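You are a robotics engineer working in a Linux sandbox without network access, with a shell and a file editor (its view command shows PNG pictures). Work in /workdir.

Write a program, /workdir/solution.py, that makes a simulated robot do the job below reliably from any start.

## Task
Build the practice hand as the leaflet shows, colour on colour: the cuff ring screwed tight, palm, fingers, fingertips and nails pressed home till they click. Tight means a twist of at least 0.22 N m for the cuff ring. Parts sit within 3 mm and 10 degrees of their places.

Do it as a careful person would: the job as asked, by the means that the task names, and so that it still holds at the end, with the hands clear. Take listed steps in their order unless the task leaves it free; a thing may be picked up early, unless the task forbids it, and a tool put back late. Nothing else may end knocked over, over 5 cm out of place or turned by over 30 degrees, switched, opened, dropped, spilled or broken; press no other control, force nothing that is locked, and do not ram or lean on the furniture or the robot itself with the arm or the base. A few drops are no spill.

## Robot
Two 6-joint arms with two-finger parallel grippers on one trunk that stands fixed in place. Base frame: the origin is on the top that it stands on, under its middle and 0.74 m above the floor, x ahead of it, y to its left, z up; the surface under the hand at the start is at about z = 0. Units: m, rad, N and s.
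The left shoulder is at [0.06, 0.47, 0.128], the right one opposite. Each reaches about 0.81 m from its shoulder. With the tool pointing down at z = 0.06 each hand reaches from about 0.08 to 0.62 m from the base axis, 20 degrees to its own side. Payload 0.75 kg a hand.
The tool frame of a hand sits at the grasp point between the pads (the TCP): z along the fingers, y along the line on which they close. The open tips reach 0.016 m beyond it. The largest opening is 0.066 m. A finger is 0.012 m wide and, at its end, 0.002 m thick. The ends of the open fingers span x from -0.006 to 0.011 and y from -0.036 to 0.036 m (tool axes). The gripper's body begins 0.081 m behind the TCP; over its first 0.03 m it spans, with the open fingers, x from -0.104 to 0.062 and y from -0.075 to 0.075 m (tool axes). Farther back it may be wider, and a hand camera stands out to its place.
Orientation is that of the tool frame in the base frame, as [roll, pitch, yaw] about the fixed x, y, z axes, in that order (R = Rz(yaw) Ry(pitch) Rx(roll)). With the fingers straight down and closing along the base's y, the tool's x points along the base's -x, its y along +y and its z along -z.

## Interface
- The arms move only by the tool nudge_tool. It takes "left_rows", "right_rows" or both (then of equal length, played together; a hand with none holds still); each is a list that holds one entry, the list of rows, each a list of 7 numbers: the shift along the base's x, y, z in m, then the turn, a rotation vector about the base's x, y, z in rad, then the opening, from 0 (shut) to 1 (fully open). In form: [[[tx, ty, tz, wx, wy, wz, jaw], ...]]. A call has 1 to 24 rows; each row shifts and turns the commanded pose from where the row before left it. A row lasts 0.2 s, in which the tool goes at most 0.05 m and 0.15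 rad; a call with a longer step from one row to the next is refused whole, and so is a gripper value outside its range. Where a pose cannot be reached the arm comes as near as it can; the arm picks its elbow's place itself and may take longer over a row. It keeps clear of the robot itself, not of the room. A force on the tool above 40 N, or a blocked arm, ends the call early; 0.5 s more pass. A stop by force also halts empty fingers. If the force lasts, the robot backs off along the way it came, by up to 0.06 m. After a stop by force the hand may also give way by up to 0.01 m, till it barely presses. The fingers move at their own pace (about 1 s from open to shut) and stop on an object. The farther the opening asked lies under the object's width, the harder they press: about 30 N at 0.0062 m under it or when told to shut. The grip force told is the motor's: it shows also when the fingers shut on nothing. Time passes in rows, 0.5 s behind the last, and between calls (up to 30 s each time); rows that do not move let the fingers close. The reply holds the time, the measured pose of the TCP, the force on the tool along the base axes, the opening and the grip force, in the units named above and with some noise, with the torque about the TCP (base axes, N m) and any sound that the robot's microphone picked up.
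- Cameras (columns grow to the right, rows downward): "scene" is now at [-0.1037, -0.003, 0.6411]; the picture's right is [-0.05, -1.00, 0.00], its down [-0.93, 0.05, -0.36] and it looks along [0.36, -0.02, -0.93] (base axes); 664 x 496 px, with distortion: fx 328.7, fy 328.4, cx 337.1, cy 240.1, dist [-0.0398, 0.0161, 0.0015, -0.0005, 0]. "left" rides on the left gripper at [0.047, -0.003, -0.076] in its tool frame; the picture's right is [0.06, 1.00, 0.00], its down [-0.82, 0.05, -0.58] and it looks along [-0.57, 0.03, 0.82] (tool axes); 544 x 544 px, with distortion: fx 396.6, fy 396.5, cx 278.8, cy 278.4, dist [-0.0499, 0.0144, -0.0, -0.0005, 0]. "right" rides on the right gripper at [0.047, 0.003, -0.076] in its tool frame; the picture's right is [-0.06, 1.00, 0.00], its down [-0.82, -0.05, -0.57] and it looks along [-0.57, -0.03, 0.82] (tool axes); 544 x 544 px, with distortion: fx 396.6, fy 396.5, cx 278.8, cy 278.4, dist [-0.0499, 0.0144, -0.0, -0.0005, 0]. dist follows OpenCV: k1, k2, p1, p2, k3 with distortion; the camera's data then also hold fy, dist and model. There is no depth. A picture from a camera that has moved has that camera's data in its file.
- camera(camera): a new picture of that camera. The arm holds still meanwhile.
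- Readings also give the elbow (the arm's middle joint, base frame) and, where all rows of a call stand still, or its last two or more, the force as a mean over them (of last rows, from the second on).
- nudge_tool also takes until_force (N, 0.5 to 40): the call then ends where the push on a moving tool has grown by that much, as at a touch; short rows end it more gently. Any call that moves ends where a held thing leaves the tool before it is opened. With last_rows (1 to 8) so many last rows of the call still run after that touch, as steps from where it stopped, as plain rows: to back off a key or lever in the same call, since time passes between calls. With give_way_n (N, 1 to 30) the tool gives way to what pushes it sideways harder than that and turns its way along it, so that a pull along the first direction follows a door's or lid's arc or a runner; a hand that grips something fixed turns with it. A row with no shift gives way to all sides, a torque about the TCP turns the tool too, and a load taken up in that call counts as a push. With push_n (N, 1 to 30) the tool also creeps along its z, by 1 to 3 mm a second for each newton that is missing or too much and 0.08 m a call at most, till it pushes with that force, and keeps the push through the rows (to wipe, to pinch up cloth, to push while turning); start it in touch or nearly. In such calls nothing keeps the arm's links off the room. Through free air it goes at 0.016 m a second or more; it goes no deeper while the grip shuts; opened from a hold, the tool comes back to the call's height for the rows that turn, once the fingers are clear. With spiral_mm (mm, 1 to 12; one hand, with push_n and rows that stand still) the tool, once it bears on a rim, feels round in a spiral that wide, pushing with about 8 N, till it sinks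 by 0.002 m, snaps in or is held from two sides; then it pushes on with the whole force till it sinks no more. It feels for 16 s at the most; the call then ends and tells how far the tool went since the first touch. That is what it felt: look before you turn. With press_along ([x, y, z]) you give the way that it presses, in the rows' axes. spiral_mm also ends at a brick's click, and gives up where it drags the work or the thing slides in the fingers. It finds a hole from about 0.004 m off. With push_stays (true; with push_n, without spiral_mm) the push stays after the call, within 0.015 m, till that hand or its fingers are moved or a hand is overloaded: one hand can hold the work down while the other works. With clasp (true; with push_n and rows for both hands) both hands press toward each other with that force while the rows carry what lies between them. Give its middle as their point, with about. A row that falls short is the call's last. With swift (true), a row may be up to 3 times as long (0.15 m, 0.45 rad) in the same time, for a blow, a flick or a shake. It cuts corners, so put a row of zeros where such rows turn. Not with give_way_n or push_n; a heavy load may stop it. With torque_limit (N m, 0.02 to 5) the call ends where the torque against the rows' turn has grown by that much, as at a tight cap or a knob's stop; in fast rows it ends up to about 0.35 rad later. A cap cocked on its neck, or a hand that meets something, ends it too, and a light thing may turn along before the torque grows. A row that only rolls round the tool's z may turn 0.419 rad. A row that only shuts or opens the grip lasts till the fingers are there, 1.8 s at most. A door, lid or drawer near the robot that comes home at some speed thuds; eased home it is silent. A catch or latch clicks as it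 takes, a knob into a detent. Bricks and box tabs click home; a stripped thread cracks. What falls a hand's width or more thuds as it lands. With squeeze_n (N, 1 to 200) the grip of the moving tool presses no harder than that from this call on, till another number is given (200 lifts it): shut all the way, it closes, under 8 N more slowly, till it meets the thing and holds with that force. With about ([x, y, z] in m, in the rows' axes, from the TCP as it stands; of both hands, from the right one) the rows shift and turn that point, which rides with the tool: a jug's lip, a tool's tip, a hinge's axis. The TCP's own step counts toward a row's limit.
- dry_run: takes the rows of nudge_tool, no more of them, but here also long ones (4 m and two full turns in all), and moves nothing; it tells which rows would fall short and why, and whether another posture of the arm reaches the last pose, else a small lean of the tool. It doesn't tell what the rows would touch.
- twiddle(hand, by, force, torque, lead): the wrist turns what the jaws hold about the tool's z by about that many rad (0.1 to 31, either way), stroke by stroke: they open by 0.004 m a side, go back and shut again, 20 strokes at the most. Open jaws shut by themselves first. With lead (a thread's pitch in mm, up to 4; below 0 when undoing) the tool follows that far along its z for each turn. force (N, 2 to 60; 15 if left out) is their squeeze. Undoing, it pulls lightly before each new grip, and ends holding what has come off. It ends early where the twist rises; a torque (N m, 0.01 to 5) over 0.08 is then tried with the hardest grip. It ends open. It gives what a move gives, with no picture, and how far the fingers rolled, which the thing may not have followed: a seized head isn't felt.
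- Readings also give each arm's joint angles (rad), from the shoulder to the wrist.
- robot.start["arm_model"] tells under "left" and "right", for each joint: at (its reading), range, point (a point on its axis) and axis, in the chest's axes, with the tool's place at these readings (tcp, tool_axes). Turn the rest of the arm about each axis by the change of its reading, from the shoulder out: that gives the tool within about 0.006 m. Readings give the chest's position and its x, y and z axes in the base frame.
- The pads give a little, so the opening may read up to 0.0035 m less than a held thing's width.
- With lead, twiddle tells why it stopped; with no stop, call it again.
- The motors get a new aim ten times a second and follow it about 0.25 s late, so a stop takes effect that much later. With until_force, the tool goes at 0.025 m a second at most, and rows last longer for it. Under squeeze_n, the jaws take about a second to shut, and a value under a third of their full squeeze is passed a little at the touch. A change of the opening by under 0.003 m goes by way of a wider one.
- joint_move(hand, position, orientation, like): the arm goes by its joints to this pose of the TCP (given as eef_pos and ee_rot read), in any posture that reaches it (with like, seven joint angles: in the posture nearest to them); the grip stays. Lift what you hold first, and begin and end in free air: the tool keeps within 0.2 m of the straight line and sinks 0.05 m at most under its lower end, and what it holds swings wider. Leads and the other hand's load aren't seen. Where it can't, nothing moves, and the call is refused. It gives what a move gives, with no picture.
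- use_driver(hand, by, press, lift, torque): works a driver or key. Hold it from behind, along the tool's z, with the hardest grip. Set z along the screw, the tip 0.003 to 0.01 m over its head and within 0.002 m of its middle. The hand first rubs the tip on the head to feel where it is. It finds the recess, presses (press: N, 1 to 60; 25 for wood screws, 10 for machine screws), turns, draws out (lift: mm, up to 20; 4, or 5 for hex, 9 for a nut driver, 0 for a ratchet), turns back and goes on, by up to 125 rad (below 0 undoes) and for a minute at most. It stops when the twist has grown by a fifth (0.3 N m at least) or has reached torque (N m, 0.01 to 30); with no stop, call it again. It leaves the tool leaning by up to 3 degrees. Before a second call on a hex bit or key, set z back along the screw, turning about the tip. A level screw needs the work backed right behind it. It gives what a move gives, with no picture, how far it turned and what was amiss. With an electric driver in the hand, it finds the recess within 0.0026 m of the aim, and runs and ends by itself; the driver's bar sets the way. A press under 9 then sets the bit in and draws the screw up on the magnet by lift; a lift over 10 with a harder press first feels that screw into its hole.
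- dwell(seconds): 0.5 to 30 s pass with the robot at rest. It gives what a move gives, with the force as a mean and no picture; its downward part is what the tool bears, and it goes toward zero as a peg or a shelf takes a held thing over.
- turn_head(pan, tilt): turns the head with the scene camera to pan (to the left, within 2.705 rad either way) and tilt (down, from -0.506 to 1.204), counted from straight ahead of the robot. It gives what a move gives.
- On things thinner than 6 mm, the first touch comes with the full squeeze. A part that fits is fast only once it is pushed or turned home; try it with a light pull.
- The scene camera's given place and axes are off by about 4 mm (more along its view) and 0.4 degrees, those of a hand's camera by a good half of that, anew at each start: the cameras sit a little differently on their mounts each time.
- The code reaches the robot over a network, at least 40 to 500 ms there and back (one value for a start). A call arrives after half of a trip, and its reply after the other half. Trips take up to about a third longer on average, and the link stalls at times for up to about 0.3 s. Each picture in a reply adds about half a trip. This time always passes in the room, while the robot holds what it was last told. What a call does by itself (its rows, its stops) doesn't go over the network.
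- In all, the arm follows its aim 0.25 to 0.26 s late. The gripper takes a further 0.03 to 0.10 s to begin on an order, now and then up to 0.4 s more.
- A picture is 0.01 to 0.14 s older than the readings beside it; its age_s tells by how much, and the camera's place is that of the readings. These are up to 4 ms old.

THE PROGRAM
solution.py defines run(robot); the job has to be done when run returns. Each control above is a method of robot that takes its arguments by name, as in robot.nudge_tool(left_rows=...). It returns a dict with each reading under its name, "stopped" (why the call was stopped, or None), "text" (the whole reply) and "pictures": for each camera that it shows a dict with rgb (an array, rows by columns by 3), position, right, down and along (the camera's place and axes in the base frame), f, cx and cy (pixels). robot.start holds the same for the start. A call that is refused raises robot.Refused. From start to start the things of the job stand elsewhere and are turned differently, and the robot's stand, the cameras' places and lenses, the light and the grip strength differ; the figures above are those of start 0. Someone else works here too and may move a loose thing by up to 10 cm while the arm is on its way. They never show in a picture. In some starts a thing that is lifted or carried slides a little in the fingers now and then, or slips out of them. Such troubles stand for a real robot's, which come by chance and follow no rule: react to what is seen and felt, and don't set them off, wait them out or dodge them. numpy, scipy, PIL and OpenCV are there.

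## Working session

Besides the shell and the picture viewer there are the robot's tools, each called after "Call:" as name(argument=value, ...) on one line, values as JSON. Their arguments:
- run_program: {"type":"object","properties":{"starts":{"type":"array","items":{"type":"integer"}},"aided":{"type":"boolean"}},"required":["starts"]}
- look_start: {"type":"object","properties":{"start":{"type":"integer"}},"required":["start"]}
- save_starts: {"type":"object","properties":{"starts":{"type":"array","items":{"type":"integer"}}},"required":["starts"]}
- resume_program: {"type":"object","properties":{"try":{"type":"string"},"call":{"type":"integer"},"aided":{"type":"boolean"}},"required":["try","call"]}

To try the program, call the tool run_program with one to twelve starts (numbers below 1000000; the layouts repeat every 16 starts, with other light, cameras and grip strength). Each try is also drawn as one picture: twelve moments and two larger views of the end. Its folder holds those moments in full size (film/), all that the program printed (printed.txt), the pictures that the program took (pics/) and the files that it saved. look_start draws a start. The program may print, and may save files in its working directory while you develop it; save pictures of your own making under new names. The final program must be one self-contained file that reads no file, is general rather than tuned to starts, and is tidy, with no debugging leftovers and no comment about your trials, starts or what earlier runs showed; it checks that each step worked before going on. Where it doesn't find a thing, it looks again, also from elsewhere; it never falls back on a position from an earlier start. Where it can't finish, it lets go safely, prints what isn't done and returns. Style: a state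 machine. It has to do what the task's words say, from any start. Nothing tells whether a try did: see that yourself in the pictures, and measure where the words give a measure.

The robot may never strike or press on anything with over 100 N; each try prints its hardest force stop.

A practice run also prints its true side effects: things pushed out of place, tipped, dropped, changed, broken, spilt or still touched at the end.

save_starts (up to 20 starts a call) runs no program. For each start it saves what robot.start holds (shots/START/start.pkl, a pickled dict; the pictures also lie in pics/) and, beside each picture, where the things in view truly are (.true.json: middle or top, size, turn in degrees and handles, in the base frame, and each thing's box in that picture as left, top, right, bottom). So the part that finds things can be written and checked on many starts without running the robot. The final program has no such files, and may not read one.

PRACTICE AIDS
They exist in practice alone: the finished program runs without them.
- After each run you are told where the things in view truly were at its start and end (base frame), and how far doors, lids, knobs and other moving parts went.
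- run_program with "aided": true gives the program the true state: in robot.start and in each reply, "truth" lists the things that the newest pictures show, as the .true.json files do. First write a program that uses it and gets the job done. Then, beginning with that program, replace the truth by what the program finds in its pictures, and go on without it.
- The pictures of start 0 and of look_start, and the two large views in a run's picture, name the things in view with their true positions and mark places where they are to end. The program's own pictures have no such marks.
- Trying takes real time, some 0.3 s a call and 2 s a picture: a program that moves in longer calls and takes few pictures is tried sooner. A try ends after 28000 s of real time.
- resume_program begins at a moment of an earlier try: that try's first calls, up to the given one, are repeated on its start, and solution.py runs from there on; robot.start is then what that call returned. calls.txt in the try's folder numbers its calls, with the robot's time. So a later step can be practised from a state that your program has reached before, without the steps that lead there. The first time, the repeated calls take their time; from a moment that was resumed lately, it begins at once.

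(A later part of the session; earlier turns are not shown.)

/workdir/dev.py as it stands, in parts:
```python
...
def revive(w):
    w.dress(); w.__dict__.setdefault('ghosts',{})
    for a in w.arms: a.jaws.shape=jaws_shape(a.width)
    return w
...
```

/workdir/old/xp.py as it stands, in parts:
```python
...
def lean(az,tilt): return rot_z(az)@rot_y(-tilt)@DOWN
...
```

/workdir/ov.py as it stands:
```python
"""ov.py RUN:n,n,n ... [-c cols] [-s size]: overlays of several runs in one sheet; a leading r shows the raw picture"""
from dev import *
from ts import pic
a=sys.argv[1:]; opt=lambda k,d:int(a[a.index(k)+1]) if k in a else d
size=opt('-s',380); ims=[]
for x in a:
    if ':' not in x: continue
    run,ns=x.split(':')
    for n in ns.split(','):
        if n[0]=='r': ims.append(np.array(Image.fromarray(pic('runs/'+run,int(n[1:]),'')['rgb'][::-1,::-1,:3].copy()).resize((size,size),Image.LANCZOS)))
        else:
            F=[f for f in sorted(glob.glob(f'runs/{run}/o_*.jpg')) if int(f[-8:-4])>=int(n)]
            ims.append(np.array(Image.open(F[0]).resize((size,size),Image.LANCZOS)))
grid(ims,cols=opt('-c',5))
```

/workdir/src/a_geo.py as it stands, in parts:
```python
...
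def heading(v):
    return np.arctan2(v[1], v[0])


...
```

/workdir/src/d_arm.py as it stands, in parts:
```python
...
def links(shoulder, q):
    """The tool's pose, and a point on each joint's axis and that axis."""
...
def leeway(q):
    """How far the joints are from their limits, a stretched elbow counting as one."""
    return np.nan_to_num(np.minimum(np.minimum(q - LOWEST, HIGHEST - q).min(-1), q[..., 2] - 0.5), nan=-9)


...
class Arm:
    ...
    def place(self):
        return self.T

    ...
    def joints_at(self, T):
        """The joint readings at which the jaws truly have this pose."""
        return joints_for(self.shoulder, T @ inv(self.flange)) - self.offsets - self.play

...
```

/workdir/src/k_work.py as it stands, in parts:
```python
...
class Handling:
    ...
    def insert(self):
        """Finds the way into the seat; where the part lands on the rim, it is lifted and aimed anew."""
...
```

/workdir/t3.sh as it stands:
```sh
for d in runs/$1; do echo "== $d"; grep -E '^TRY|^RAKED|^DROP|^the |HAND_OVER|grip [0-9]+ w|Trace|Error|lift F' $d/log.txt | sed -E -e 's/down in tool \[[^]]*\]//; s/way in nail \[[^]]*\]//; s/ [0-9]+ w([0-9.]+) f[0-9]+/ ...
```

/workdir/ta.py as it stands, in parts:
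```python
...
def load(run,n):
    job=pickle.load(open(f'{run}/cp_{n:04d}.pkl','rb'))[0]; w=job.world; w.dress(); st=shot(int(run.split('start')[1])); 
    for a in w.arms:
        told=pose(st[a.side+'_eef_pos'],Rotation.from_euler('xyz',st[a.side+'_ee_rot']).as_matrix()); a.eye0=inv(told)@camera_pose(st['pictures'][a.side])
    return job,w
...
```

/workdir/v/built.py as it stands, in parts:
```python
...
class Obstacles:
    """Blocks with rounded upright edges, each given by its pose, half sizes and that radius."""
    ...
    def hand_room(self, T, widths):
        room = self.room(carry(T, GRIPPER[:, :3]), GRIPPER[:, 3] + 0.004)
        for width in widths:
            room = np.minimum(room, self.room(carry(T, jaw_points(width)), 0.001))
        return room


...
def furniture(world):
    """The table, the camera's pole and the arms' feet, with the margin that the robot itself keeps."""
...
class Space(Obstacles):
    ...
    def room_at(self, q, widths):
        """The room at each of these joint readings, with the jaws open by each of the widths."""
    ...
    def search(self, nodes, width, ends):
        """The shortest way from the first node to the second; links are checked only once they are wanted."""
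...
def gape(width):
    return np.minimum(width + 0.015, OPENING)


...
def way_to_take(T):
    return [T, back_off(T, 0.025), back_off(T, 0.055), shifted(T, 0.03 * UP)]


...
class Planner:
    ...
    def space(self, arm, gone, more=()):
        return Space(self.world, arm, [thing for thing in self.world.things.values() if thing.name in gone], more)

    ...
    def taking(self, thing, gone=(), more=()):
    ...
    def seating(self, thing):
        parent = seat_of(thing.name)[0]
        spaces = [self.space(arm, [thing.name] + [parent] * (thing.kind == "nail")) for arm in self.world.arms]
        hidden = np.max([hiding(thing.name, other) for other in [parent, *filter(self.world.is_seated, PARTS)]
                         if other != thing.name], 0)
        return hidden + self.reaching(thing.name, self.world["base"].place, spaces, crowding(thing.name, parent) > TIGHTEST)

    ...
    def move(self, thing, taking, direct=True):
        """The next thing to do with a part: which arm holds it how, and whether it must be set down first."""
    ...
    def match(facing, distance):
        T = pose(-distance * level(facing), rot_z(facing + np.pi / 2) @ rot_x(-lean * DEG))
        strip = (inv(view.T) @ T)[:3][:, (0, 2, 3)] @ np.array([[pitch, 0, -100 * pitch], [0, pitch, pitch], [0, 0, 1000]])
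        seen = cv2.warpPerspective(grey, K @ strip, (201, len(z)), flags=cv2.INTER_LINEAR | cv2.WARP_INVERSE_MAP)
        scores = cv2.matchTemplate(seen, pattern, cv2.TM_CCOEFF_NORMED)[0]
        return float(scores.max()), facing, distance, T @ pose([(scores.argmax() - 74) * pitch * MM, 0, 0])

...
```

```bash
cd /workdir; cat src/f_space.py; ls runs/040_start17/cp_07* runs/040_start23/cp_09*
```

```text
# ---------------------------------------------------------------- keeping clear

PLENTY = 0.03           # room beyond this is not measured
WIDE_BERTH = 0.016      # the room kept while travelling
PARKED = np.array([0.0, -0.3, 1.5, 0.0, 1.8, 0.0])
TIGHTEST = -0.003       # the margins may be used up by this much where there is no other way


def packed(x0, x1, y0, y1, z0, z1, radius=16):
    """Balls (middle, radius) that fill a box."""
    axes = [np.linspace(a + 0.8 * radius, b - 0.8 * radius, int(np.ceil((b - a) / (1.7 * radius))))
            for a, b in ((x0, x1), (y0, y1), (z0, z1))]
    middles = np.stack(np.meshgrid(*axes), -1).reshape(-1, 3)
    return np.c_[middles, np.full(len(middles), radius)] * MM


GRIPPER = np.r_[packed(-30, 26, -75, 75, -111, -84), np.array([(52, 0, -83, 12)]) * MM,
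                packed(-102, -50, -24, 24, -136, -88), packed(-60, -20, -20, 20, -150, -110, 24),
                np.array([(0, 0, z, 36) for z in (-130, -160, -195)]) * MM]


def shut_jaw():
    table, points = np.array(DIM["jaw"]), []
    for z in (15.6, 10, 4, -3, -10, -19, -29, -40, -52, -66):
        x0, x1, inner, outer = (np.interp(-z, -table[:, 0], column) for column in table.T[1:])
        points += [(x, y, z) for x in (x0, (x0 + x1) / 2, x1) for y in (inner, outer)]
    return np.array(points) * MM


SHUT_JAW = shut_jaw()


def jaw_points(width):
    """Points all over both jaws, for one opening or many."""
    points = SHUT_JAW + np.asarray(width)[..., None, None] * (0, 0.5, 0)
    return np.concatenate([points, points * (1, -1, 1)], -2)


def limb_balls(joints):
    """Middles and radii of balls along the upper arm and the forearm."""
    shoulder, elbow, wrist = (joints[..., k, None, :] for k in (0, 2, 3))
    up, out = np.array([0.55, 0.75, 1.0])[:, None], np.arange(1, 8)[:, None] / 8
    return (np.concatenate([shoulder + up * (elbow - shoulder), elbow + out * (wrist - elbow)], -2),
            np.array([45, 45, 62, 50, 36, 36, 38, 40, 38, 40]) * MM)


def from_segment(points, a, b):
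    t = np.clip(((points - a) * (b - a)).sum(-1) / ((b - a) ** 2).sum(-1), 0, 1)
    return norm(points - a - t[..., None] * (b - a))


def blocks_of(shape, T):
    return [(T @ pose(block[:3]), block[3:6], block[6]) for block in shape.blocks]


def post(x, y, radius, low, high):
    return pose([x, y, (low + high) / 2]), (radius, radius, (high - low) / 2), radius


class Obstacles:
    """Blocks with rounded upright edges, each given by its pose, half sizes and that radius."""

    def __init__(self, blocks):
        T = np.array([block[0] for block in blocks])
        half, self.radius = np.array([block[1] for block in blocks]), np.array([block[2] for block in blocks])
        self.turn, self.core = T[:, :3, :3], half - self.radius[:, None] * (1, 1, 0)
        self.origin = np.einsum("ki,kij->kj", T[:, :3, 3], self.turn)
        extent = np.einsum("kij,kj->ki", np.abs(self.turn), half)
        self.low, self.high = T[:, :3, 3] - extent, T[:, :3, 3] + extent

    def room(self, points, radii, plenty=PLENTY):
        """For each set of balls, the least gap to a block."""
        reach = np.max(radii) + plenty
        near = (points.min(1)[:, None] - reach < self.high) & (points.max(1)[:, None] + reach > self.low)
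        room, pairs = np.full(len(points), plenty), np.argwhere(near.all(-1))
        for start in range(0, len(pairs), 1000):
            n, k = pairs[start:start + 1000].T
            x, y, z = np.moveaxis(np.abs(points[n] @ self.turn[k] - self.origin[k, None]) - self.core[k, None], -1, 0)
            flat = outside(x, y) - self.radius[k, None]
            np.minimum.at(room, n, (outside(flat, z) - radii).min(1))
        return room

    def hand_room(self, T, widths):
        room = self.room(carry(T, GRIPPER[:, :3]), GRIPPER[:, 3] + 0.004)
        for width in widths:
            room = np.minimum(room, self.room(carry(T, jaw_points(width)), 0.001))
        return room


def outside(a, b):
    return np.sqrt(np.maximum(a, 0) ** 2 + np.maximum(b, 0) ** 2) + np.minimum(np.maximum(a, b), 0)


def furniture(world):
    """The table, the camera's pole and the arms' feet, with the margin that the robot itself keeps."""
    blocks = [(pose([0.2, 0, -0.1]), (2, 2, 0.1), 0), (pose([-0.06, 0, 0.25], rot_y(-19 * DEG)), (0.034, 0.034, 0.42), 0.034),
              post(0, 0, 0.062, 0, 0.05), post(0.006, 0, 0.044, 0, 0.1)]
    for arm in world.arms:
        x, y, _ = arm.shoulder
        blocks += [post(x, y, 0.12, 0, 0.09), post(x, y, 0.085, 0, 0.175),
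                   (pose([x - 0.12, y, 0.04]), (0.09, 0.085, 0.04), 0.01)]
    return blocks


class Space(Obstacles):
    """The room that one arm has, with what it holds, among all but the things left out.
    Unless it is to move at once, the other arm will be parked by then."""

    def __init__(self, world, arm, leave_out=(), more=(), load=None, at_once=False):
        self.arm, self.load = arm, None
        blocks = furniture(world) + list(more) + world.strangers + sum(world.ghosts.values(), [])
        for thing in world.things.values():
            if thing not in leave_out and arm not in thing.chain():
                blocks += blocks_of(thing.shape, thing.place)
        for other in world.arms:
            if other is not arm:
                T, joints, _ = links(other.shoulder, other.q + other.offsets if at_once else PARKED)
                balls = np.r_[np.column_stack(limb_balls(joints)), np.c_[carry(T, GRIPPER[:, :3]), GRIPPER[:, 3]],
                              [np.r_[carry(T, (0, 0, -0.035)), 0.055]]]
                blocks += [post(x, y, r, z - r, z + r) for x, y, z, r in balls]
        super().__init__(blocks)
        if load is not None:
            points = carry(load.T, load.shape.points)
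            self.load = points[np.unique(np.round(points / 0.008), axis=0, return_index=True)[1]]

    def room_at(self, q, widths):
        """The room at each of these joint readings, with the jaws open by each of the widths."""
        arm = self.arm
        T, joints, _ = links(arm.shoulder, q + arm.offsets)
        T = T @ arm.flange
        middles, radii = limb_balls(joints)
        room = np.minimum(self.hand_room(T, widths), self.room(middles, radii + 0.004))
        if self.load is not None:
            room = np.minimum(room, self.room(carry(T, self.load), 0.001))
        balls, radii = carry(T, GRIPPER[:-3, :3]), GRIPPER[:-3, 3]
        shoulder, elbow, wrist = (joints[:, k, None] for k in (0, 2, 3))
        own = np.minimum(from_segment(balls, shoulder, elbow) - 0.045, from_segment(balls, elbow, wrist) - 0.036)
        return np.min([room, 3 * (own - radii).min(1)] + [sweep(q, refused) - 0.012 for refused in arm.refusals], 0)

    def strain(self, poses, widths):
        """How awkward each way is: it leads through the poses in the first axis. Infinite if there is none."""
        shape = poses[0].shape[:-2]
        widths = np.array([np.broadcast_to(width, shape).ravel() for width in widths])
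        q = self.arm.joints_at(np.reshape(poses, (len(poses), -1, 4, 4)))
        free = leeway(q).min(0)
        room = np.where((free > -0.02) & (np.ptp(q, axis=0).max(-1) < 1.2), PLENTY, -1)
        for stage in q:
            left = room > TIGHTEST
            if left.any():
                room[left] = np.minimum(room[left], self.room_at(stage[left], widths[:, left]))
        cost = (pinch(room) + 1.5 * np.clip(1 - free / 0.25, 0, 1) ** 2 + 12 * np.clip(0.75 - free / 0.08, 0, 1)
                + 0.4 * np.sin(np.nan_to_num(q[0, :, 3])) ** 2)
        return cost.reshape(shape)

    def free_roll(self, T):
        """The ends of the longest roll that the open hand can make at this pose, as joint readings, or None."""
        q = np.tile(self.arm.joints_at(T), (59, 1))
        q[:, 5] = np.linspace(-2.9, 2.9, len(q))
        if leeway(q).min() < 0.02:
            return None
        blocked = np.flatnonzero(np.r_[True, self.room_at(q, [OPENING]) < 0.003, True])
        k = np.diff(blocked).argmax()
        return q[[blocked[k], blocked[k + 1] - 2]] if np.diff(blocked)[k] > 6 else None

    def clear(self, a, b, width, ends=()):
        """Whether the way from a to b keeps a wide berth, or a narrower one near the tight ends."""
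        q = np.linspace(a, b, int(sweep(a, b) / 0.014) + 2)
        needed = np.full(len(q), WIDE_BERTH)
        for end, room in ends:
            needed = np.minimum(needed, room - 0.002 + 0.08 * sweep(q, end))
        return (self.room_at(q, [width]) >= needed).all()

    def way_out(self, q, width):
        """Joint readings along the best straight way from a tight place into the open, never getting tighter."""
        T, far = self.arm.pose_at(q), np.arange(0, 0.1, 0.005)
        ways = np.array([UP, UP - T[:3, 2], -T[:3, 2]] + [UP + 0.4 * level(a) for a in np.arange(6) * 60 * DEG])
        paths = self.arm.joints_at(shifted(T, far[:, None] * (ways / norm(ways)[:, None])[:, None]))
        room = self.room_at(np.nan_to_num(paths).reshape(-1, 6), [width]).reshape(len(ways), -1)
        room = np.minimum(room, 0.75 * WIDE_BERTH)
        fine = (room > room[:, :1] - 0.001) & (leeway(paths) > -0.05) & (np.abs(paths - q).max(-1) < 0.8)
        merit = np.where(np.cumprod(fine, 1), room - 0.03 * far, -1)
        way, end = np.unravel_index(merit.argmax(), merit.shape)
        return list(paths[way, end:0:-5][::-1])

    def route(self, start, goal, width):
        """Joint readings that lead from start to goal round everything, or None."""
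        leaving, arriving = self.way_out(start, width), self.way_out(goal, width)[::-1] + [goal]
        between = self.open_route(([start] + leaving)[-1], arriving[0], width)
        return between and leaving + between + arriving[1:]

    def open_route(self, start, goal, width):
        ends = list(zip((start, goal), self.room_at(np.array([start, goal]), [width])))
        if self.clear(start, goal, width, ends):
            return [goal]
        random, nodes = np.random.default_rng(0), []
        for q in (start, goal):
            T = self.arm.pose_at(q)
            nodes += [self.arm.joints_at(shifted(T, far * (share * UP - (1 - share) * T[:3, 2])))
                      for far in (0.03, 0.07, 0.12, 0.2) for share in (0, 0.5, 1)]
            nodes += [np.r_[q[0], lift, elbow, q[3:]] for lift, elbow in ((-0.5, 1.7), (-0.1, 1.2), (-0.8, 1.5))]
        for count in (30, 150):
            nodes = np.array(nodes)
            nodes = nodes[leeway(nodes) > 0]
            a, b = nodes[random.integers(len(nodes), size=(2, count))]
            nodes = np.r_[nodes, a + random.random((count, 6)) * (b - a) + random.normal(size=(count, 6)) * 0.12]
            nodes = nodes[leeway(nodes) > 0]
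            path = self.search(np.r_[[start, goal], nodes[self.room_at(nodes, [width]) > 0.3 * WIDE_BERTH]], width, ends)
            if path:
                return path
        return None

    def search(self, nodes, width, ends):
        """The shortest way from the first node to the second; links are checked only once they are wanted."""
        lengths, checked = sweep(nodes[:, None], nodes) + 0.08, set()
        for _ in range(250):
            before = dijkstra(lengths, indices=1, return_predecessors=True)[1]
            if before[0] < 0:
                break
            path = [0]
            while path[-1] != 1:
                path.append(before[path[-1]])
            for a, b in zip(path, path[1:]):
                if (a, b) not in checked and not self.clear(nodes[a], nodes[b], width, ends):
                    lengths[a, b] = lengths[b, a] = np.inf
                    break
                checked.add((a, b))
            else:
                return list(nodes[path[1:]])
        return None


def pinch(room):
    cost = 3 * np.clip(1 - room / 0.007, 0, 1) ** 2 + 0.4 * np.clip(1 - room / 0.02, 0, 1)
    return np.where(room > TIGHTEST, cost + 10 * np.minimum(room, 0) / TIGHTEST, np.inf)


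def sweep(a, b):
    """Roughly how far the hand's farthest point goes between two sets of joint angles."""
    return norm((a - b) * (0.55, 0.55, 0.45, 0.2, 0.22, 0.11))
runs/040_start17/cp_0703.pkl
runs/040_start17/cp_0711.pkl
runs/040_start17/cp_0720.pkl
runs/040_start17/cp_0728.pkl
runs/040_start23/cp_0915.pkl
runs/040_start23/cp_0963.pkl
runs/040_start23/cp_0967.pkl
runs/040_start23/cp_0975.pkl
runs/040_start23/cp_0983.pkl
runs/040_start23/cp_0992.pkl
```

View /workdir/runs/040_start23/film.png

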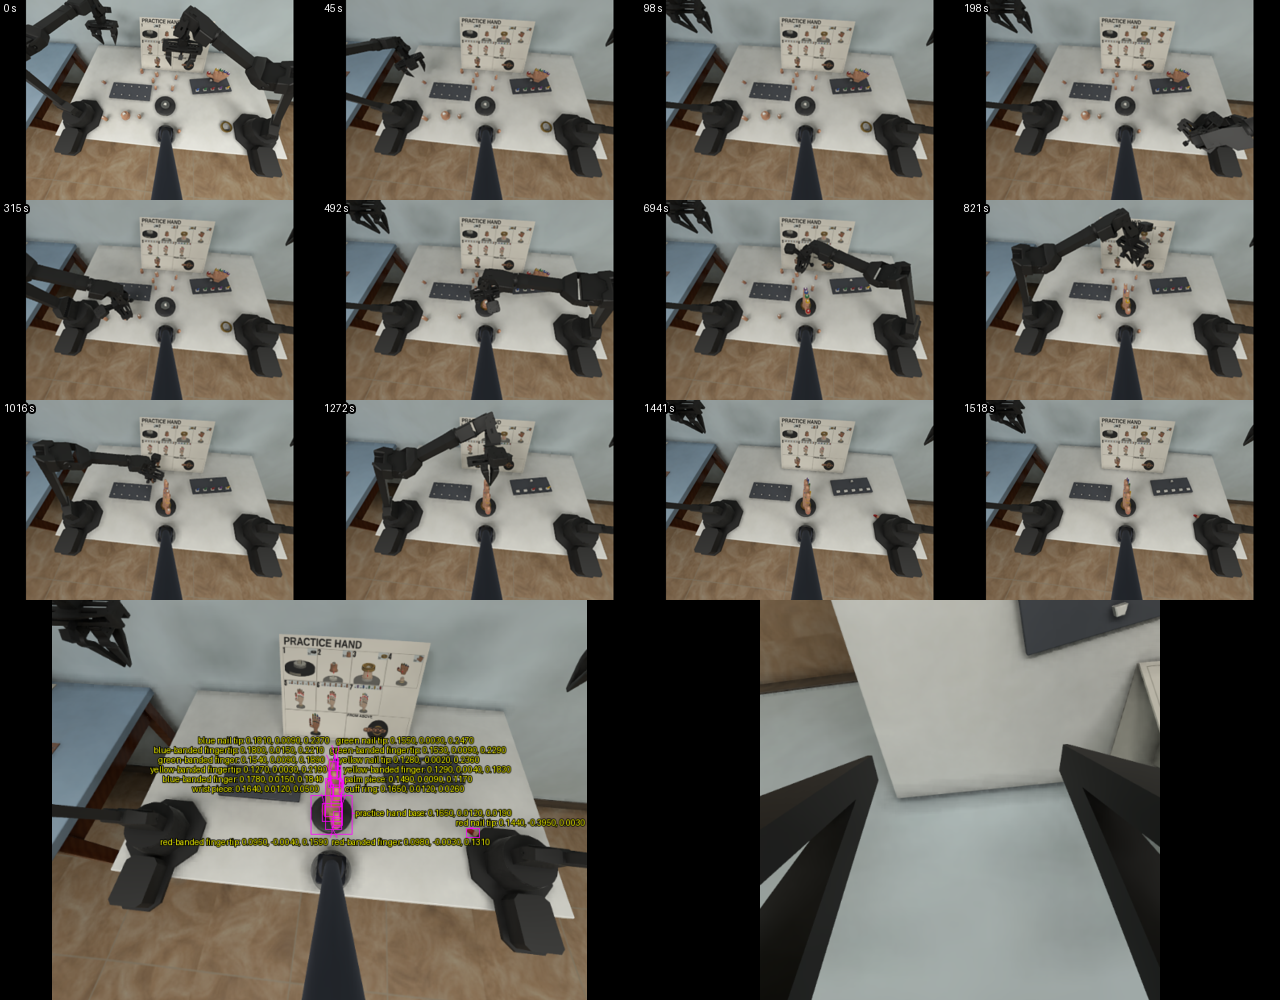

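```bash
cd /workdir; grep -c "" /dev/null; for r in runs/031* runs/032* runs/040*; do grep -H "left the tool.*RESET\|SLID" $r/log.txt | sed 's/runs.//; s/.log.txt//; s/stopped in //; s/the held thing left the tool; RESET/LEFT/' | cut -c1-130; done | head -70
```

```text
0
032_start10:  SLID 257 palm [-21.9, -2.5, 21.4, 1.9, -17.9, 0.2]
032_start10:  SLID 260 palm [-40.3, -1.1, 13.2, 1.0, -24.4, 0.8]
032_start10:  SLID 712 blue nail [-0.2, -1.6, 1.4, 2.3, 2.0, -3.3]
032_start10:  SLID 715 blue nail [1.2, -0.0, 0.0, 0.1, 5.3, -0.1]
032_start10:  SLID 744 purple nail [0.2, -1.5, -0.3, 2.6, 0.9, -4.1]
032_start10:  SLID 767 purple nail [-5.9, 0.2, 2.7, -0.3, -8.3, 0.9]
032_start10:  SLID 794 purple nail [-0.2, 0.9, 0.6, -2.1, 0.1, 0.8]
032_start10:  SLID 797 purple nail [-0.1, 1.1, 0.4, -3.5, 2.0, -1.7]
032_start10:  SLID 824 purple nail [0.1, -1.4, 0.9, 2.3, 0.1, -2.2]
032_start10:   [825 nudge_tool] row 4 (right hand): LEFT
032_start10:  SLID 859 green nail [-0.8, -1.8, 2.0, 3.8, 1.7, 0.9]
032_start10:  SLID 861 green nail [-8.5, -0.6, 2.2, 0.8, -21.8, 3.8]
032_start10:  SLID 864 green nail [9.2, 0.5, -3.3, -0.7, 19.9, -7.5]
032_start10:  SLID 894 green nail [0.9, -0.0, 0.2, -3.9, 2.4, 9.9]
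032_start10:  SLID 897 green nail [-1.5, 1.6, -1.0, -2.4, -10.1, -2.1]
032_start10:  SLID 903 green nail [0.7, 0.8, 0.9, 4.0, 2.7, -11.5]
032_start10:  SLID 907 green nail [0.3, -0.5, 0.9, 1.2, 4.3, -0.1]
032_start10:  SLID 932 green nail [1.9, -0.0, 0.1, -0.1, 6.6, -0.7]
032_start12:  SLID 367 red finger [-0.0, -3.0, 0.9, 0.3, -0.0, -0.3]
032_start12:  SLID 647 blue tip [0.4, -2.9, -0.2, 0.9, 1.0, 1.5]
032_start12:  SLID 673 blue tip [0.0, -3.0, -0.0, 0.2, -0.3, -0.5]
032_start12:  SLID 699 blue tip [-0.6, -2.7, -0.2, -0.7, -0.4, -0.5]
032_start12:  SLID 723 blue tip [-0.1, -2.8, -0.4, -0.1, -0.3, -0.1]
032_start12:  SLID 774 blue tip [-0.2, -2.7, -0.5, -0.2, -0.3, -0.2]
032_start12:  SLID 800 blue tip [0.3, -2.7, 0.1, -0.4, -0.5, 0.2]
032_start14:  SLID 320 yellow finger [-0.5, -0.4, -1.2, 3.7, 0.1, -1.1]
032_start14:  SLID 604 yellow tip [0.1, 0.2, 2.8, 2.5, 2.8, 5.4]
032_start14:  SLID 661 purple nail [-0.2, -0.1, 1.5, 0.9, 1.4, 1.2]
032_start14:  SLID 686 purple nail [1.6, 1.1, -1.1, -2.2, 6.5, 2.1]
032_start14:  SLID 691 purple nail [0.4, 0.0, -0.6, -0.0, 1.4, -1.0]
032_start14:  SLID 746 red nail [-0.2, -1.7, 2.1, 2.7, 0.0, 1.0]
032_start14:  SLID 748 red nail [-0.4, -0.0, 0.8, 0.1, -0.0, 0.1]
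032_start14:  SLID 750 red nail [-0.6, -0.1, 2.3, 0.7, -0.4, 0.0]
032_start14:  SLID 832 blue nail [-1.0, 0.8, 1.6, -1.4, -0.5, 2.4]
032_start14:  SLID 834 blue nail [0.4, 1.1, -1.4, -3.2, 0.8, 0.8]
032_start15:   [90 nudge_tool] row 1 (right hand): LEFT
032_start15:  SLID 212 ring [-1.7, 0.1, 0.5, -0.8, -0.4, -1.2]
032_start15:  SLID 431 red finger [-1.8, -0.7, 1.2, -0.7, 0.6, -6.9]
032_start15:  SLID 489 blue finger [0.1, 0.0, 0.4, 3.8, 0.2, 14.8]
032_start15:  SLID 804 purple nail [-1.3, 1.2, 1.4, -5.7, -9.3, -2.6]
032_start15:  SLID 832 yellow nail [0.3, 1.3, -0.5, -2.2, 0.4, 2.2]
032_start15:  SLID 872 blue nail [-0.3, 1.1, 1.4, -2.1, 2.4, 2.2]
032_start15:  SLID 901 green nail [-0.3, 1.5, 1.0, -2.9, 0.4, 1.8]
032_start15:  SLID 935 red nail [-0.3, -0.6, -1.0, 1.7, -2.0, 3.6]
032_start2:  SLID 255 purple finger [-0.9, 0.7, -0.1, -5.5, 0.6, -0.2]
032_start2:  SLID 672 purple nail [0.0, 0.1, -0.2, -0.5, 1.3, 0.6]
032_start2:  SLID 701 blue nail [-0.4, 0.6, 1.3, -2.4, 0.3, -1.6]
032_start2:  SLID 703 blue nail [0.1, 0.0, -0.5, 0.0, 0.6, -0.7]
032_start2:  SLID 731 yellow nail [-0.1, -1.2, 1.1, 1.4, 2.4, -3.8]
032_start2:  SLID 775 red nail [-0.1, 0.4, 1.9, -0.1, 2.9, -2.7]
032_start2:  SLID 777 red nail [0.1, -0.1, 1.6, 1.0, 3.7, 0.9]
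032_start4:  SLID 504 blue tip [5.4, 0.3, 6.2, 2.9, 14.9, -2.5]
032_start4:  SLID 506 blue tip [-5.1, -0.6, -7.0, 0.6, -15.2, 1.0]
032_start4:  SLID 668 purple nail [-0.3, -2.2, 0.0, 5.4, 1.5, -1.3]
032_start4:  SLID 702 blue nail [-0.1, -1.4, 0.8, 1.3, 1.0, -5.0]
032_start4:  SLID 704 blue nail [-0.6, -0.1, 2.1, 0.7, 3.0, 1.0]
032_start4:  SLID 742 green nail [-1.0, -1.6, 3.3, 2.4, 1.7, -1.2]
032_start4:  SLID 744 green nail [-8.1, 0.2, 3.0, -0.8, -18.0, 1.4]
032_start4:  SLID 746 green nail [8.0, -0.5, -2.4, 2.5, 18.6, -1.1]
032_start4:  SLID 779 yellow nail [-0.5, -0.2, 1.6, 1.1, 3.1, 2.0]
032_start4:  SLID 781 yellow nail [-0.1, -0.1, 0.3, 0.3, 1.1, 0.2]
032_start4:  SLID 808 yellow nail [-3.4, 0.6, 2.9, -1.8, -11.6, -3.4]
032_start4:  SLID 822 yellow nail [-0.1, -0.7, 0.2, 2.4, 0.5, 4.5]
032_start4:  SLID 834 yellow nail [-1.2, 0.3, 5.0, 0.2, -11.9, 2.3]
032_start4:  SLID 886 yellow nail [-5.3, -0.7, 3.8, 1.8, -12.4, -10.6]
032_start4:  SLID 888 yellow nail [-12.0, 0.2, -1.9, -0.9, -24.4, 1.6]
032_start4:  SLID 890 yellow nail [4.4, 0.0, 2.6, 1.8, 2.6, -5.6]
032_start6:  SLID 737 purple nail [-0.3, -0.3, 0.7, 1.3, -1.2, 1.7]
032_start6:  SLID 791 green nail [-0.4, -0.1, 1.7, 0.6, 2.4, 0.1]
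032_start6:  SLID 947 yellow nail [-2.2, -2.2, 6.0, 4.6, -18.5, 1.1]
```

```bash
cd /workdir; for r in runs/032* runs/033* runs/040*; do grep -H "left the tool.*RESET" $r/log.txt | sed 's/runs.//; s/.log.txt//; s/stopped in //; s/the held thing left the tool; RESET/LEFT/' | cut -c1-130; done; grep -H SLID runs/040*/log.txt | sed 's/runs.//; s/.log.txt//' | head -30; python3 lg.py 040_start23 753 767 -v;  python3 lg.py 040_start23 915 929 -v; python3 ov.py 040_start23:765,927,r765,r927,738,710 -c 6 -s 300
```

```text
032_start10:   [825 nudge_tool] row 4 (right hand): LEFT
032_start15:   [90 nudge_tool] row 1 (right hand): LEFT
033_start10:   [153 nudge_tool] row 4 (right hand): LEFT
033_start10:   [320 nudge_tool] row 1 (right hand): LEFT
033_start7:   [278 nudge_tool] heard: thud row 4 (right hand): LEFT
033_start7:   [432 nudge_tool] row 2 (right hand): LEFT
040_start16:   [574 nudge_tool] row 1 (right hand): LEFT
040_start16:   [654 nudge_tool] row 2 (right hand): LEFT
040_start23:   [766 nudge_tool] heard: thud, thud row 6 (right hand): LEFT
040_start23:   [928 nudge_tool] heard: thud row 8 (right hand): LEFT
040_start29:   [363 nudge_tool] row 11 (right hand): LEFT
040_start16:  SLID 363 yellow finger [0.1, 0.3, 0.4, 1.0, 0.1, 13.8]
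040_start17:  SLID 295 purple finger [0.0, 0.6, 0.5, -0.4, 0.1, 14.5]
040_start17:  SLID 324 red finger [-0.1, 0.5, 0.4, -5.4, -0.0, -10.8]
040_start17:  SLID 408 blue finger [-0.1, 0.1, 0.2, 1.9, -0.1, 13.2]
040_start17:  SLID 494 blue tip [-0.1, -0.1, 1.5, 0.4, 3.4, -0.1]
040_start21:  SLID 431 purple tip [-1.1, -0.1, 0.2, -0.8, -0.6, -1.6]
040_start23:  SLID 651 green tip [0.3, 0.2, -0.8, 4.4, 0.0, 21.8]
040_start29:  SLID 540 yellow finger [0.0, -0.0, -2.0, -0.1, 5.0, -5.9]
040_start29:  SLID 699 green finger [-1.3, -0.0, 0.1, 0.1, -5.7, -1.0]
040_start29:  SLID 1155 blue tip [1.0, 0.1, -2.3, -0.3, -1.7, 1.2]
  look 753 r ok |blue nail m0.62 n105 d[-0.5,0.5,-0.6,-0.1,0,1.3]
    let_go TRUE blue nail [-1,1,-1,1] tilt 1
#753 CHOOSE the blue nail
#753 APPROACH the green nail r 0.4 L24 b0
  look 756 r ok |green nail m0.74 n108 d[-0.5,0.6,2,0.3,-0.3,0.8]
  look 756 r ok |green nail m0.73 n109 d[0,0,0.1,0,0,0]
#756 GRASP the green nail
  look 758 r ok |green nail m0.45 n126 d[-0.2,-0.7,-0.1,-0.1,0,0]
    settle 761 [0.4,-0.2,-0.7]
    grip 762 w2.6 f33
  look 765 r ok |green nail m0.69 n122 d[-1.5,-0.1,0.1,0.1,1.7,-0.4]
    lift True in hand [0.5,-1.6,-1.4,1.8,0.5,-0.4] w2.6
#765 CARRY the green nail r 0.4 L24 b0
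   [766 nudge_tool] heard: thud,thud stopped in row 6 (right hand): the held thing left the tool; RESET
the green nail: the right arm was stopped: stopped in row 6 (right hand): the held thing left the tool
#766 RECOVER the green nail
    grip 767 w0 f26
  look 915 r ok |yellow nail m0.47 n141 d[-0.1,0.1,0,-0.2,0,0.1]
    let_go TRUE yellow nail [-2,1,1,0] tilt 1
#915 CHOOSE the yellow nail
#915 APPROACH the red nail r 0.3 L16 b0
  look 918 r ok |red nail m0.75 n113 d[-1.3,-0.8,0.1,0,0,-0.4]
  look 918 r ok |red nail m0.73 n115 d[0,0.1,0.2,0,0,0]
#918 GRASP the red nail
  look 920 r ok |red nail m0.61 n155 d[0,-0.1,0,0,0,0.2]
    settle 923 [0.8,0.3,-0.2]
    grip 924 w3.3 f33
  look 927 r ok |red nail m0.64 n114 d[-1.7,-0.3,-0.1,-0.3,2,0.1]
    lift True in hand [0.5,-1.8,-1.2,2,0.3,-0.6] w3.3
#927 CARRY the red nail r 0.3 L16 b0
   [928 nudge_tool] heard: thud stopped in row 8 (right hand): the held thing left the tool; RESET
the red nail: the right arm was stopped: stopped in row 8 (right hand): the held thing left the tool
#928 RECOVER the red nail
    grip 929 w0 f25
```

View /workdir/v/m.png

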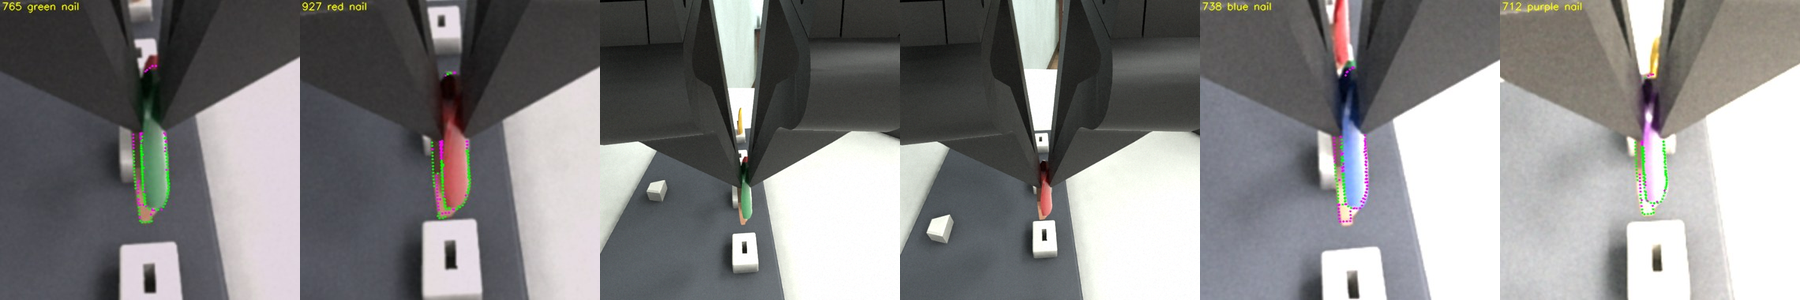

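```bash
cd /workdir; python3 - <<'E'
import re,glob
for f in sorted(glob.glob('/workdir/runs/032*/log.txt')+glob.glob('/workdir/runs/040*/log.txt')):
    L=open(f).read().split('\n'); out=[]
    for i,l in enumerate(L):
        m=re.match(r'#\d+ CARRY the (.*?) [lr] ',l)
        if m:
            nm=m.group(1); nm=''.join(w[0] for w in nm.split()); 
            for x in L[i+1:i+6]:
                if 'left the tool' in x: out.append(nm+':DROP'); break
                k=re.search(r'(?:SLID .*? |look .*? d)\[(.*?)\]',x)
                if k:
                    d=[float(v) for v in k.group(1).split(',')]; t=sum(v*v for v in d[:3])**.5; r=sum(v*v for v in d[3:])**.5
                    out.append('%s:%.1f/%.0f'%(nm,t,r) if t>.9 or r>2 else '.'); break
    print(f.split('/')[-2],' '.join(out))
E
python3 lg.py 040_start16 545 680 -v | grep -v "look.* ok" | cut -c1-150 | head -60
```

```text
032_start10 . . p:42.4/24 . . . . . . . . . bt:1.0/0 . . . . . bn:1.2/5 . pn:1.6/2 pn:1.2/4 pn:DROP gn:8.8/22 gn:9.8/21 gn:2.4/11 gn:1.4/12 gn:1.9/7 . .
032_start12 . . . . . . . . . . . . . . . . bt:1.0/1 . . . . .
032_start14 w:2.5/0 . . p:2.3/1 . . . . . pt:1.3/1 . . . yt:2.8/7 . pn:1.5/2 . . . bn:1.8/3 . . . . .
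032_start15 . . . . . . bf:0.4/15 . . . . . . . . . . . . . rn:1.2/4
032_start2 . . . . . . . . . . . . . . . . . . bn:1.5/3 . rn:1.9/4
032_start4 . . . . . . . . . . . bt:8.7/15 . . . . bn:2.2/3 gn:8.6/18 yn:1.7/4 . .
032_start6 . . . . . . . . . . . . . . . . . . . . .
032_start8 . . . . . . . . . . . . rt:0.6/4 . . . gt:0.6/2 gn:0.6/4 . . . yn:3.8/11 rn:0.9/5
040_start16 . . . . . . yf:0.5/14 . . . . . . pn:DROP . . . . .
040_start17 . . . pf:0.8/15 rf:0.6/12 . . . . . . . . . . . .
040_start19 .
040_start21 . . . . . . . . . . . . . . . . . .
040_start23 . . . . p:3.9/1 . . . . . . . . gt:0.9/22 . . . gn:DROP . . rn:DROP
040_start25 . . . . . . . . . p:2.6/2 . . . . . .
040_start27 . . p:9.3/5 . . . . . . . . . . . . . . . .
040_start29 . . . . . yf:2.0/8 . . . . . . rt:0.7/3 . . . . . . . . gt:1.3/3 .
#546 PUT the red tip
    settle 550 [-0.6,-0.1,-0.2]
   [553 nudge_tool] heard: snap
    lower 553 off [-0.8,0,1,-0.1,0,-0.1] F [0,-3,6] w18.4
    press 553 off [-0.8,0,1,-0.1,0,-0.1] F [0,-3,6] w18.4
#553 LET_GO the red tip
    let_go TRUE red tip [-1,0,1,3] tilt 0
#558 CHOOSE the red tip
#558 APPROACH the purple nail r 1.5 L8 b0
#563 GRASP the purple nail
    settle 569 [0.3,0.6,-0.7]
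    grip 570 w2 f33
    lift True in hand [1.8,-1.7,0.8,3.7,2.8,-3.8] w0.7
#573 CARRY the purple nail r 1.5 L8 b0
   [574 nudge_tool] stopped in row 1 (right hand): the held thing left the tool; RESET
the purple nail: the right arm was stopped: stopped in row 1 (right hand): the held thing left the tool
#574 RECOVER the purple nail
    grip 575 w0 f24
    grip 576 w0 f24
#579 SURVEY the purple nail
  recognise 588 [ 0.21 -0.26  0.02] 0.016 ('purple nail',0.86,85) 0.3s
    run missing [] bad [('base',[3.3,-3.4,-6.5],1,0),('wrist',[3.1,-3.4,-6.3],0,0),('palm',[3.6,-4,-4.9],0,0)]
#591 CHOOSE the purple nail
#591 APPROACH the purple nail r 9.2 L90 b270 ->(0.02,-0.00)
#594 GRASP the purple nail
    settle 599 [0,0.2,0.2]
    touch_ground [0.1,-0.1,3.4,0,-0.2,0] low -1
    grip 603 w11.7 f33
    lift True in hand [0.9,0,-3.5,-1.9,0.8,0.2] w11.7
#606 HAND_OVER the purple nail
    settle 617 [0.5,0.4,0.4]
    grip 618 w2 f33
#623 CARRY the purple nail l 0.7 L32 b180
#626 PUT the purple nail
    settle 631 [0.4,0.1,-0.3]
    lower 633 off [-0.7,1,4,-0.6,0,0] F [6,-11,9] w2
    push 634 off [0,1.5,2.7,-0.6,-0.6,0] F [-1,-1,3] w2 lag [0,0.4,0.2,1,0.1,0.2]
    push 635 off [0.1,1.3,1.7,-0.6,-1.4,0] F [2,-8,9] w2 lag [0.2,0.8,0.3,1.3,0,0.2]
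    press 635 off [0.1,1.3,1.7,-0.6,-1.4,0] F [2,-8,9] w2
   [636 nudge_tool] heard: snap
    push 636 off [0.6,1.8,-1.4,-0.3,-2.7,-0.2] F [-7,5,1] w2 lag [0.7,1.1,0.2,1.2,0.1,0.1]
    press 636 off [0.6,1.8,-1.4,-0.3,-2.7,-0.2] F [-7,5,1] w2
#636 LET_GO the purple nail
the purple nail: the left arm is at the end of a joint
#639 RECOVER the purple nail
#641 SURVEY the purple nail
    run missing [] bad [('base',[2.6,-3.6,-6.5],1,0),('wrist',[2.3,-3.5,-6.2],-1,0)]
#644 CHOOSE the purple nail
#644 APPROACH the blue nail r 0.3 L16 b0
#647 GRASP the blue nail
    settle 652 [-0.1,0.2,-0.3]
    grip 653 w2.6 f33
   [654 nudge_tool] stopped in row 2 (right hand): the held thing left the tool; RESET
the blue nail: the right arm was stopped: stopped in row 2 (right hand): the held thing left the tool
#654 RECOVER the blue nail
    grip 655 w0 f26
    grip 656 w0 f25
#659 SURVEY the blue nail
    run missing [] bad [('base',[2.8,-3.3,-6.4],1,0),('wrist',[2.5,-3.2,-6.2],-1,0)]
#669 CHOOSE the blue nail
```

```bash
cd /workdir; python3 - <<'E'
import re,glob,json
print({k:v for k,v in json.load(open('dim.json')).items() if 'nail' in k or 'tip' in k})
for f in sorted(glob.glob('/workdir/runs/040*/log.txt')):
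    L=open(f).read().split('\n'); cur=None
    for i,l in enumerate(L):
        m=re.match(r'#\d+ APPROACH the (\w+) nail (\w) \S+ (L\S+ b\d+)',l)
        if m: cur=m.groups()
        elif 'APPROACH' in l: cur=None
        m=re.match(r'    grip \d+ (w\S+)',l)
        if m: g=m.group(1)
        m=re.match(r'    settle \d+ (.*)',l)
        if m: s=m.group(1)
        if cur and l.startswith('    lift'): print(f.split('/')[-2][4:],*cur,s,g,l[21:])
E
grep -n "def nail_shape" -A28 src/b_shape.py
```

```text
{'tip': [0.92, 0.32, 7.16, 1.85], 'red tip': [10.3, 9.95, 21, 36, 3.1, 4.7], 'yellow tip': [8.94, 8.57, 25, 40, 2.6, 4.3], 'green tip': [9.17, 8.79, 28, 43, 2.8, 4.4], 'blue tip': [8.63, 8.29, 26, 41, 2.6, 4.4], 'purple tip': [8.07, 7.73, 21, 36, 2.4, 4.0], 'nail': [1.15, 0.98], 'nail profile': [[0.0, 0.64, 0.19], [2.0, 0.87, -0.12], [4.5, 1.02, -0.01], [9.0, 1.04, -0.06], [13.0, 1.01, -0.02], [17.0, 0.96, 0.01], [22.0, 0.87, 0.08], [26.0, 0.72, 0.11], [28.5, 0.43, 0.15], [29.01, 0.2, 0.27]], 'red nail': [16.62, 5.71], 'yellow nail': [14.37, 4.73], 'green nail': [14.98, 5.08], 'blue nail': [13.99, 4.77], 'purple nail': [13.01, 4.36], 'nail board': [48, -34, 17.7], 'nail block': [19.6, 13.6, -0.3, 7.4, 2.7]}
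start16 purple r L8 b0 [0.3, 0.6, -0.7] w2.0  [1.8, -1.7, 0.8, 3.7, 2.8, -3.8] w0.7
start16 purple r L90 b270 [-0.0, 0.2, 0.2] w11.7  [0.9, 0.0, -3.5, -1.9, 0.8, 0.2] w11.7
start16 blue r L24 b0 [0.1, 0.2, -0.4] w2.4  [0.9, -1.6, -0.6, 1.9, 0.7, -3.0] w2.4
start16 green r L16 b0 [0.1, 0.9, -0.0] w2.6  [-0.3, -1.6, -1.5, 2.0, 0.2, -3.4] w2.6
start16 yellow r L16 b0 [0.7, 0.3, -0.5] w2.6  [-0.1, -1.3, -1.5, 1.5, 0.1, -3.3] w2.6
start16 red r L16 b0 [0.6, 0.7, -0.8] w3.2  [-0.1, -1.5, -1.1, 1.7, -0.5, -5.8] w3.2
start17 purple r L16 b0 [0.2, 0.9, -0.2] w2.2  [-0.0, -1.2, -0.5, 2.1, -0.1, -1.7] w2.2
start17 blue r L16 b0 [0.3, 0.9, 0.3] w2.7  [-0.1, -1.4, -1.4, 2.1, 0.7, -1.3] w2.7
start17 green r L16 b0 [-0.1, 0.3, -0.4] w3.0  [0.3, -1.6, -1.7, 2.7, -0.0, -1.0] w2.7
start17 red r L16 b0 [0.4, 0.5, 0.1] w3.0  [-0.1, -1.9, 0.4, 2.6, -0.1, 0.8] w3.0
start21 purple r L16 b0 [0.2, 0.3, -0.0] w2.3  [0.0, -1.5, -0.6, 2.1, 0.4, -1.5] w2.3
start21 blue r L24 b0 [0.8, 0.1, -0.2] w2.3  [0.5, -1.6, 0.1, 1.8, 0.2, -3.9] w2.3
start21 green r L16 b0 [-0.5, 0.4, 0.2] w2.6  [0.2, -1.7, -0.7, 2.3, 0.2, -1.7] w2.6
start21 yellow r L16 b0 [0.7, 0.2, 1.0] w2.6  [-0.1, -1.7, -0.3, 2.2, 0.4, 1.1] w2.3
start21 red r L16 b0 [0.9, 0.3, -0.1] w3.3  [0.2, -1.9, -0.9, 1.8, 0.1, -0.1] w3.3
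start23 purple r L16 b0 [0.3, 0.3, -0.0] w2.2  [0.3, -1.3, -1.1, 2.3, 0.7, -0.6] w2.2
start23 blue r L24 b0 [0.5, 0.2, 0.2] w2.9  [-0.5, -1.5, -1.4, 0.7, -0.8, -0.4] w2.6
start23 green r L24 b0 [0.4, -0.2, -0.7] w2.6  [0.5, -1.6, -1.4, 1.8, 0.5, -0.4] w2.6
start23 green r L90 b270 [0.1, -0.1, 0.2] w13.9  [-0.6, 0.1, -2.6, -0.1, 0.6, 0.8] w13.9
start23 yellow r L16 b0 [0.2, -0.1, 0.5] w2.2  [0.4, -1.3, 0.3, 1.8, 0.0, -1.5] w2.2
start23 red r L16 b0 [0.8, 0.3, -0.2] w3.3  [0.5, -1.8, -1.2, 2.0, 0.3, -0.6] w3.3
start27 red r L0 b180 [0.5, 0.7, 0.1] w3.5  [1.4, 2.7, -0.1, -2.8, 0.7, -1.7] w3.5
start27 yellow r L16 b180 [0.3, -0.4, 0.3] w3.2  [0.9, 2.0, -0.8, -1.6, 1.2, 2.4] w3.0
start27 purple r L16 b180 [0.4, -0.5, 0.3] w2.5  [-0.1, 2.8, 0.1, -5.0, -0.6, 3.2] w2.5
start27 blue r L16 b180 [0.7, 0.1, 0.0] w3.0  [-0.2, 2.6, -0.2, -4.6, -0.7, 3.8] w2.7
start27 green r L16 b180 [-0.1, 0.5, -0.5] w3.2  [-1.1, 2.1, -0.0, -2.2, -0.6, 1.6] w3.2
188:def nail_shape(colour, covered):
189-    """Its origin is the middle of the tab's root."""
190-    wide, front = DIM[colour + " nail"]
191-    back, curve = DIM["nail"]
192-    s = Shape()
193-    if not covered:
194-        tab_wide, deep, long, bevel = DIM["tab"]
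195-        s.prism([box(0, 0, -long, tab_wide - 2 * bevel, deep - 0.6), box(0, 0, bevel - long, tab_wide, deep),
196-                 box(0, 0, 0, tab_wide, deep)], SKIN)
197-
198-    def arc(z, half, y):
199-        x = np.linspace(-1, 1, 9) * half
200-        return np.c_[x, y - front + x * x / (curve * wide), np.full(9, z)]
201-
202-    arcs = [arc(z, share * wide / 2, y) for z, share, y in DIM["nail profile"]]
203-    shell, skin = s.surface(), s.surface()
204-    s.block([arcs[0], np.concatenate(arcs)], 0.5)
205-    for low, high in zip(arcs, arcs[1:]):
206-        s.add(np.r_[low, high, low + (0, 0.8, 0), high + (0, 0.8, 0)], PAINT[colour], shell)
207-    backing = np.concatenate([box(0, back - 0.7, z, share * wide, 1.4) for z, share in DIM["backing"]])
208-    for side in (-1, 1):
209-        s.add(backing, SKIN, skin, normal=(0, side, 0), trust=0.7, ahead=8 * side)
210-    return s.done()
211-
212-
213-def board_shape(nails):
214-    long, wide, high = DIM["board"]
215-    s = Shape()
216-    s.prism([box(0, 0, z, long, wide - 2.7 * nails) for z in (0, high)], DARK, trust=0.25)
```

```bash
cd /workdir; cat > /tmp/t.py <<'E'
import sys; sys.path.insert(0,'/workdir')
from dev import *
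job,n,tr=pickle.load(open('/workdir/runs/040_start17/cp_0703.pkl','rb')); w=revive(job.world); p=job.planner; t=w['yellow nail']; h=holds_of(t.name); a=w.arms[1]
print(t.place[:3,3],heading(t.place[:3,0])/DEG, a.shoulder)
tk=p.taking(t); se=p.seating(t); F=furniture(w)
for k in range(len(h.poses)):
    if abs(h.lean[k])>70: continue
    T=t.place@h.poses[k]; way=np.array(way_to_take(T)); q=a.joints_at(way); s=p.space(a,[t.name])
    r=s.room_at(np.nan_to_num(q),[gape(h.width[k])])
    TT=links(a.shoulder,np.nan_to_num(q)+a.offsets)[0]
    print('L%d b%d'%(h.lean[k],h.bearing[k]*10),'take %.1f seat'%tk[1,k],se[:,k],'q',q[0],'lee',leeway(q),'room',r*1e3,'foot',np.array([Obstacles([b]).hand_room(TT,[.018]).min() for b in F[7:9]])*1e3)
m=p.move(t,tk); print(m.cost)
E
python3 /tmp/t.py; ls runs | head -50 | tr '\n' ' '
```

```text
[ 0.16 -0.38  0.02] -92.37173903290136 [ 0.06 -0.47  0.13]
L-24 b0 take inf seat [inf inf] q [ 0.04 -0.8   2.87  0.5   1.08  1.51] lee [0.23 0.3  0.38 0.31] room [-61.82 -37.72 -25.81 -32.17] foot [-28.47 -61.3 ]
L-24 b180 take inf seat [ inf 0.23] q [ 1.07 -0.26  2.55 -0.17  1.23 -0.26] lee [0.55 0.61 0.68 0.6 ] room [-6.95 -1.62  6.14 -4.54] foot [-5.63 23.99]
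L-12 b0 take inf seat [inf inf] q [ 0.46 -0.77  2.81  0.23  1.01  2.06] lee [0.29 0.36 0.45 0.38] room [-44.86 -27.74 -15.85 -27.36] foot [-22.99 -45.91]
L-12 b180 take inf seat [ inf 0.19] q [ 0.97 -0.44  2.64 -0.11  1.12 -0.4 ] lee [0.46 0.52 0.6  0.53] room [-11.51  -5.4    2.89  -5.51] foot [-10.36   6.2 ]
L0 b0 take inf seat [ inf 2.94] q [ 0.76 -0.64  2.73  0.01  1.05  2.47] lee [0.37 0.43 0.52 0.45] room [-27.95 -20.01  -2.65 -15.01] foot [-18.55 -28.22]
L0 b180 take inf seat [inf inf] q [ 0.79 -0.62  2.72  0.02  1.03 -0.64] lee [0.38 0.44 0.53 0.46] room [-16.45 -16.48   0.68 -13.87] foot [-15.3  -15.56]
L8 b0 take inf seat [ inf 0.24] q [ 0.9  -0.53  2.68 -0.08  1.11  2.65] lee [0.4  0.4  0.41 0.41] room [-25.62  -9.05   1.89  -8.41] foot [-16.26 -26.01]
L8 b180 take inf seat [inf inf] q [ 0.62 -0.72  2.77  0.15  0.99 -0.88] lee [0.33 0.39 0.48 0.41] room [-30.34 -22.61  -5.85 -17.55] foot [-18.31 -29.64]
L16 b0 take inf seat [ inf 0.21] q [ 0.99 -0.41  2.62 -0.14  1.17  2.78] lee [0.27 0.28 0.29 0.29] room [-19.62  -6.25   3.88  -6.6 ] foot [-14.57 -19.22]
L16 b180 take inf seat [inf inf] q [ 0.38 -0.79  2.82  0.32  1.   -1.21] lee [0.28 0.35 0.43 0.36] room [-43.41 -27.35 -12.95 -22.11] foot [-21.05 -42.89]
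L24 b0 take inf seat [ inf 0.23] q [ 1.06 -0.29  2.56 -0.18  1.25  2.87] lee [0.18 0.19 0.2  0.21] room [-10.48  -3.3    6.09  -5.87] foot [-10.93  -7.66]
L24 b180 take inf seat [inf inf] q [ 0.1  -0.81  2.86  0.5   1.06 -1.58] lee [0.24 0.3  0.39 0.32] room [-55.2  -34.14 -20.36 -28.59] foot [-23.46 -54.87]
L32 b0 take inf seat [ inf 0.26] q [ 1.12 -0.17  2.51 -0.2   1.32  2.94] lee [0.11 0.13 0.14 0.14] room [-6.8  -0.22  8.42 -5.03] foot [-7.05  5.34]
L32 b180 take inf seat [inf inf] q [-0.2  -0.75  2.9   0.64  1.16 -1.94] lee [0.2  0.27 0.36 0.28] room [-65.15 -57.6  -26.25 -36.87] foot [-25.52 -64.99]
L40 b0 take inf seat [ inf 0.31] q [ 1.15 -0.05  2.45 -0.22  1.4   2.99] lee [0.06 0.08 0.1  0.1 ] room [-4.14  2.34 10.85 -4.13] foot [-4.28 19.59]
L40 b180 take inf seat [5.52  inf] q [-0.45 -0.63  2.92  0.71  1.24 -2.25] lee [0.18 0.24 0.33 0.25] room [-81.47 -89.34 -51.68 -70.9 ] foot [-27.18 -72.56]
inf
026_start10 026_start3 026_start7 027_start0 028_start0 028_start1 028_start11 028_start12 028_start13 028_start14 028_start2 028_start7 029_start0 029_start13 030_start0 030_start13 030_start5 030_start9 031_start0 031_start10 031_start3 031_start5 031_start9 032_start10 032_start12 032_start14 032_start15 032_start2 032_start4 032_start6 032_start8 033_start1 033_start10 033_start13 033_start5 033_start7 033_start8 034_start4 035_start0 035_start13 035_start3 035_start9 036_start4 037_start1 037_start11 037_start5 037_start7 038_start1 038_start11 038_start5 
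```

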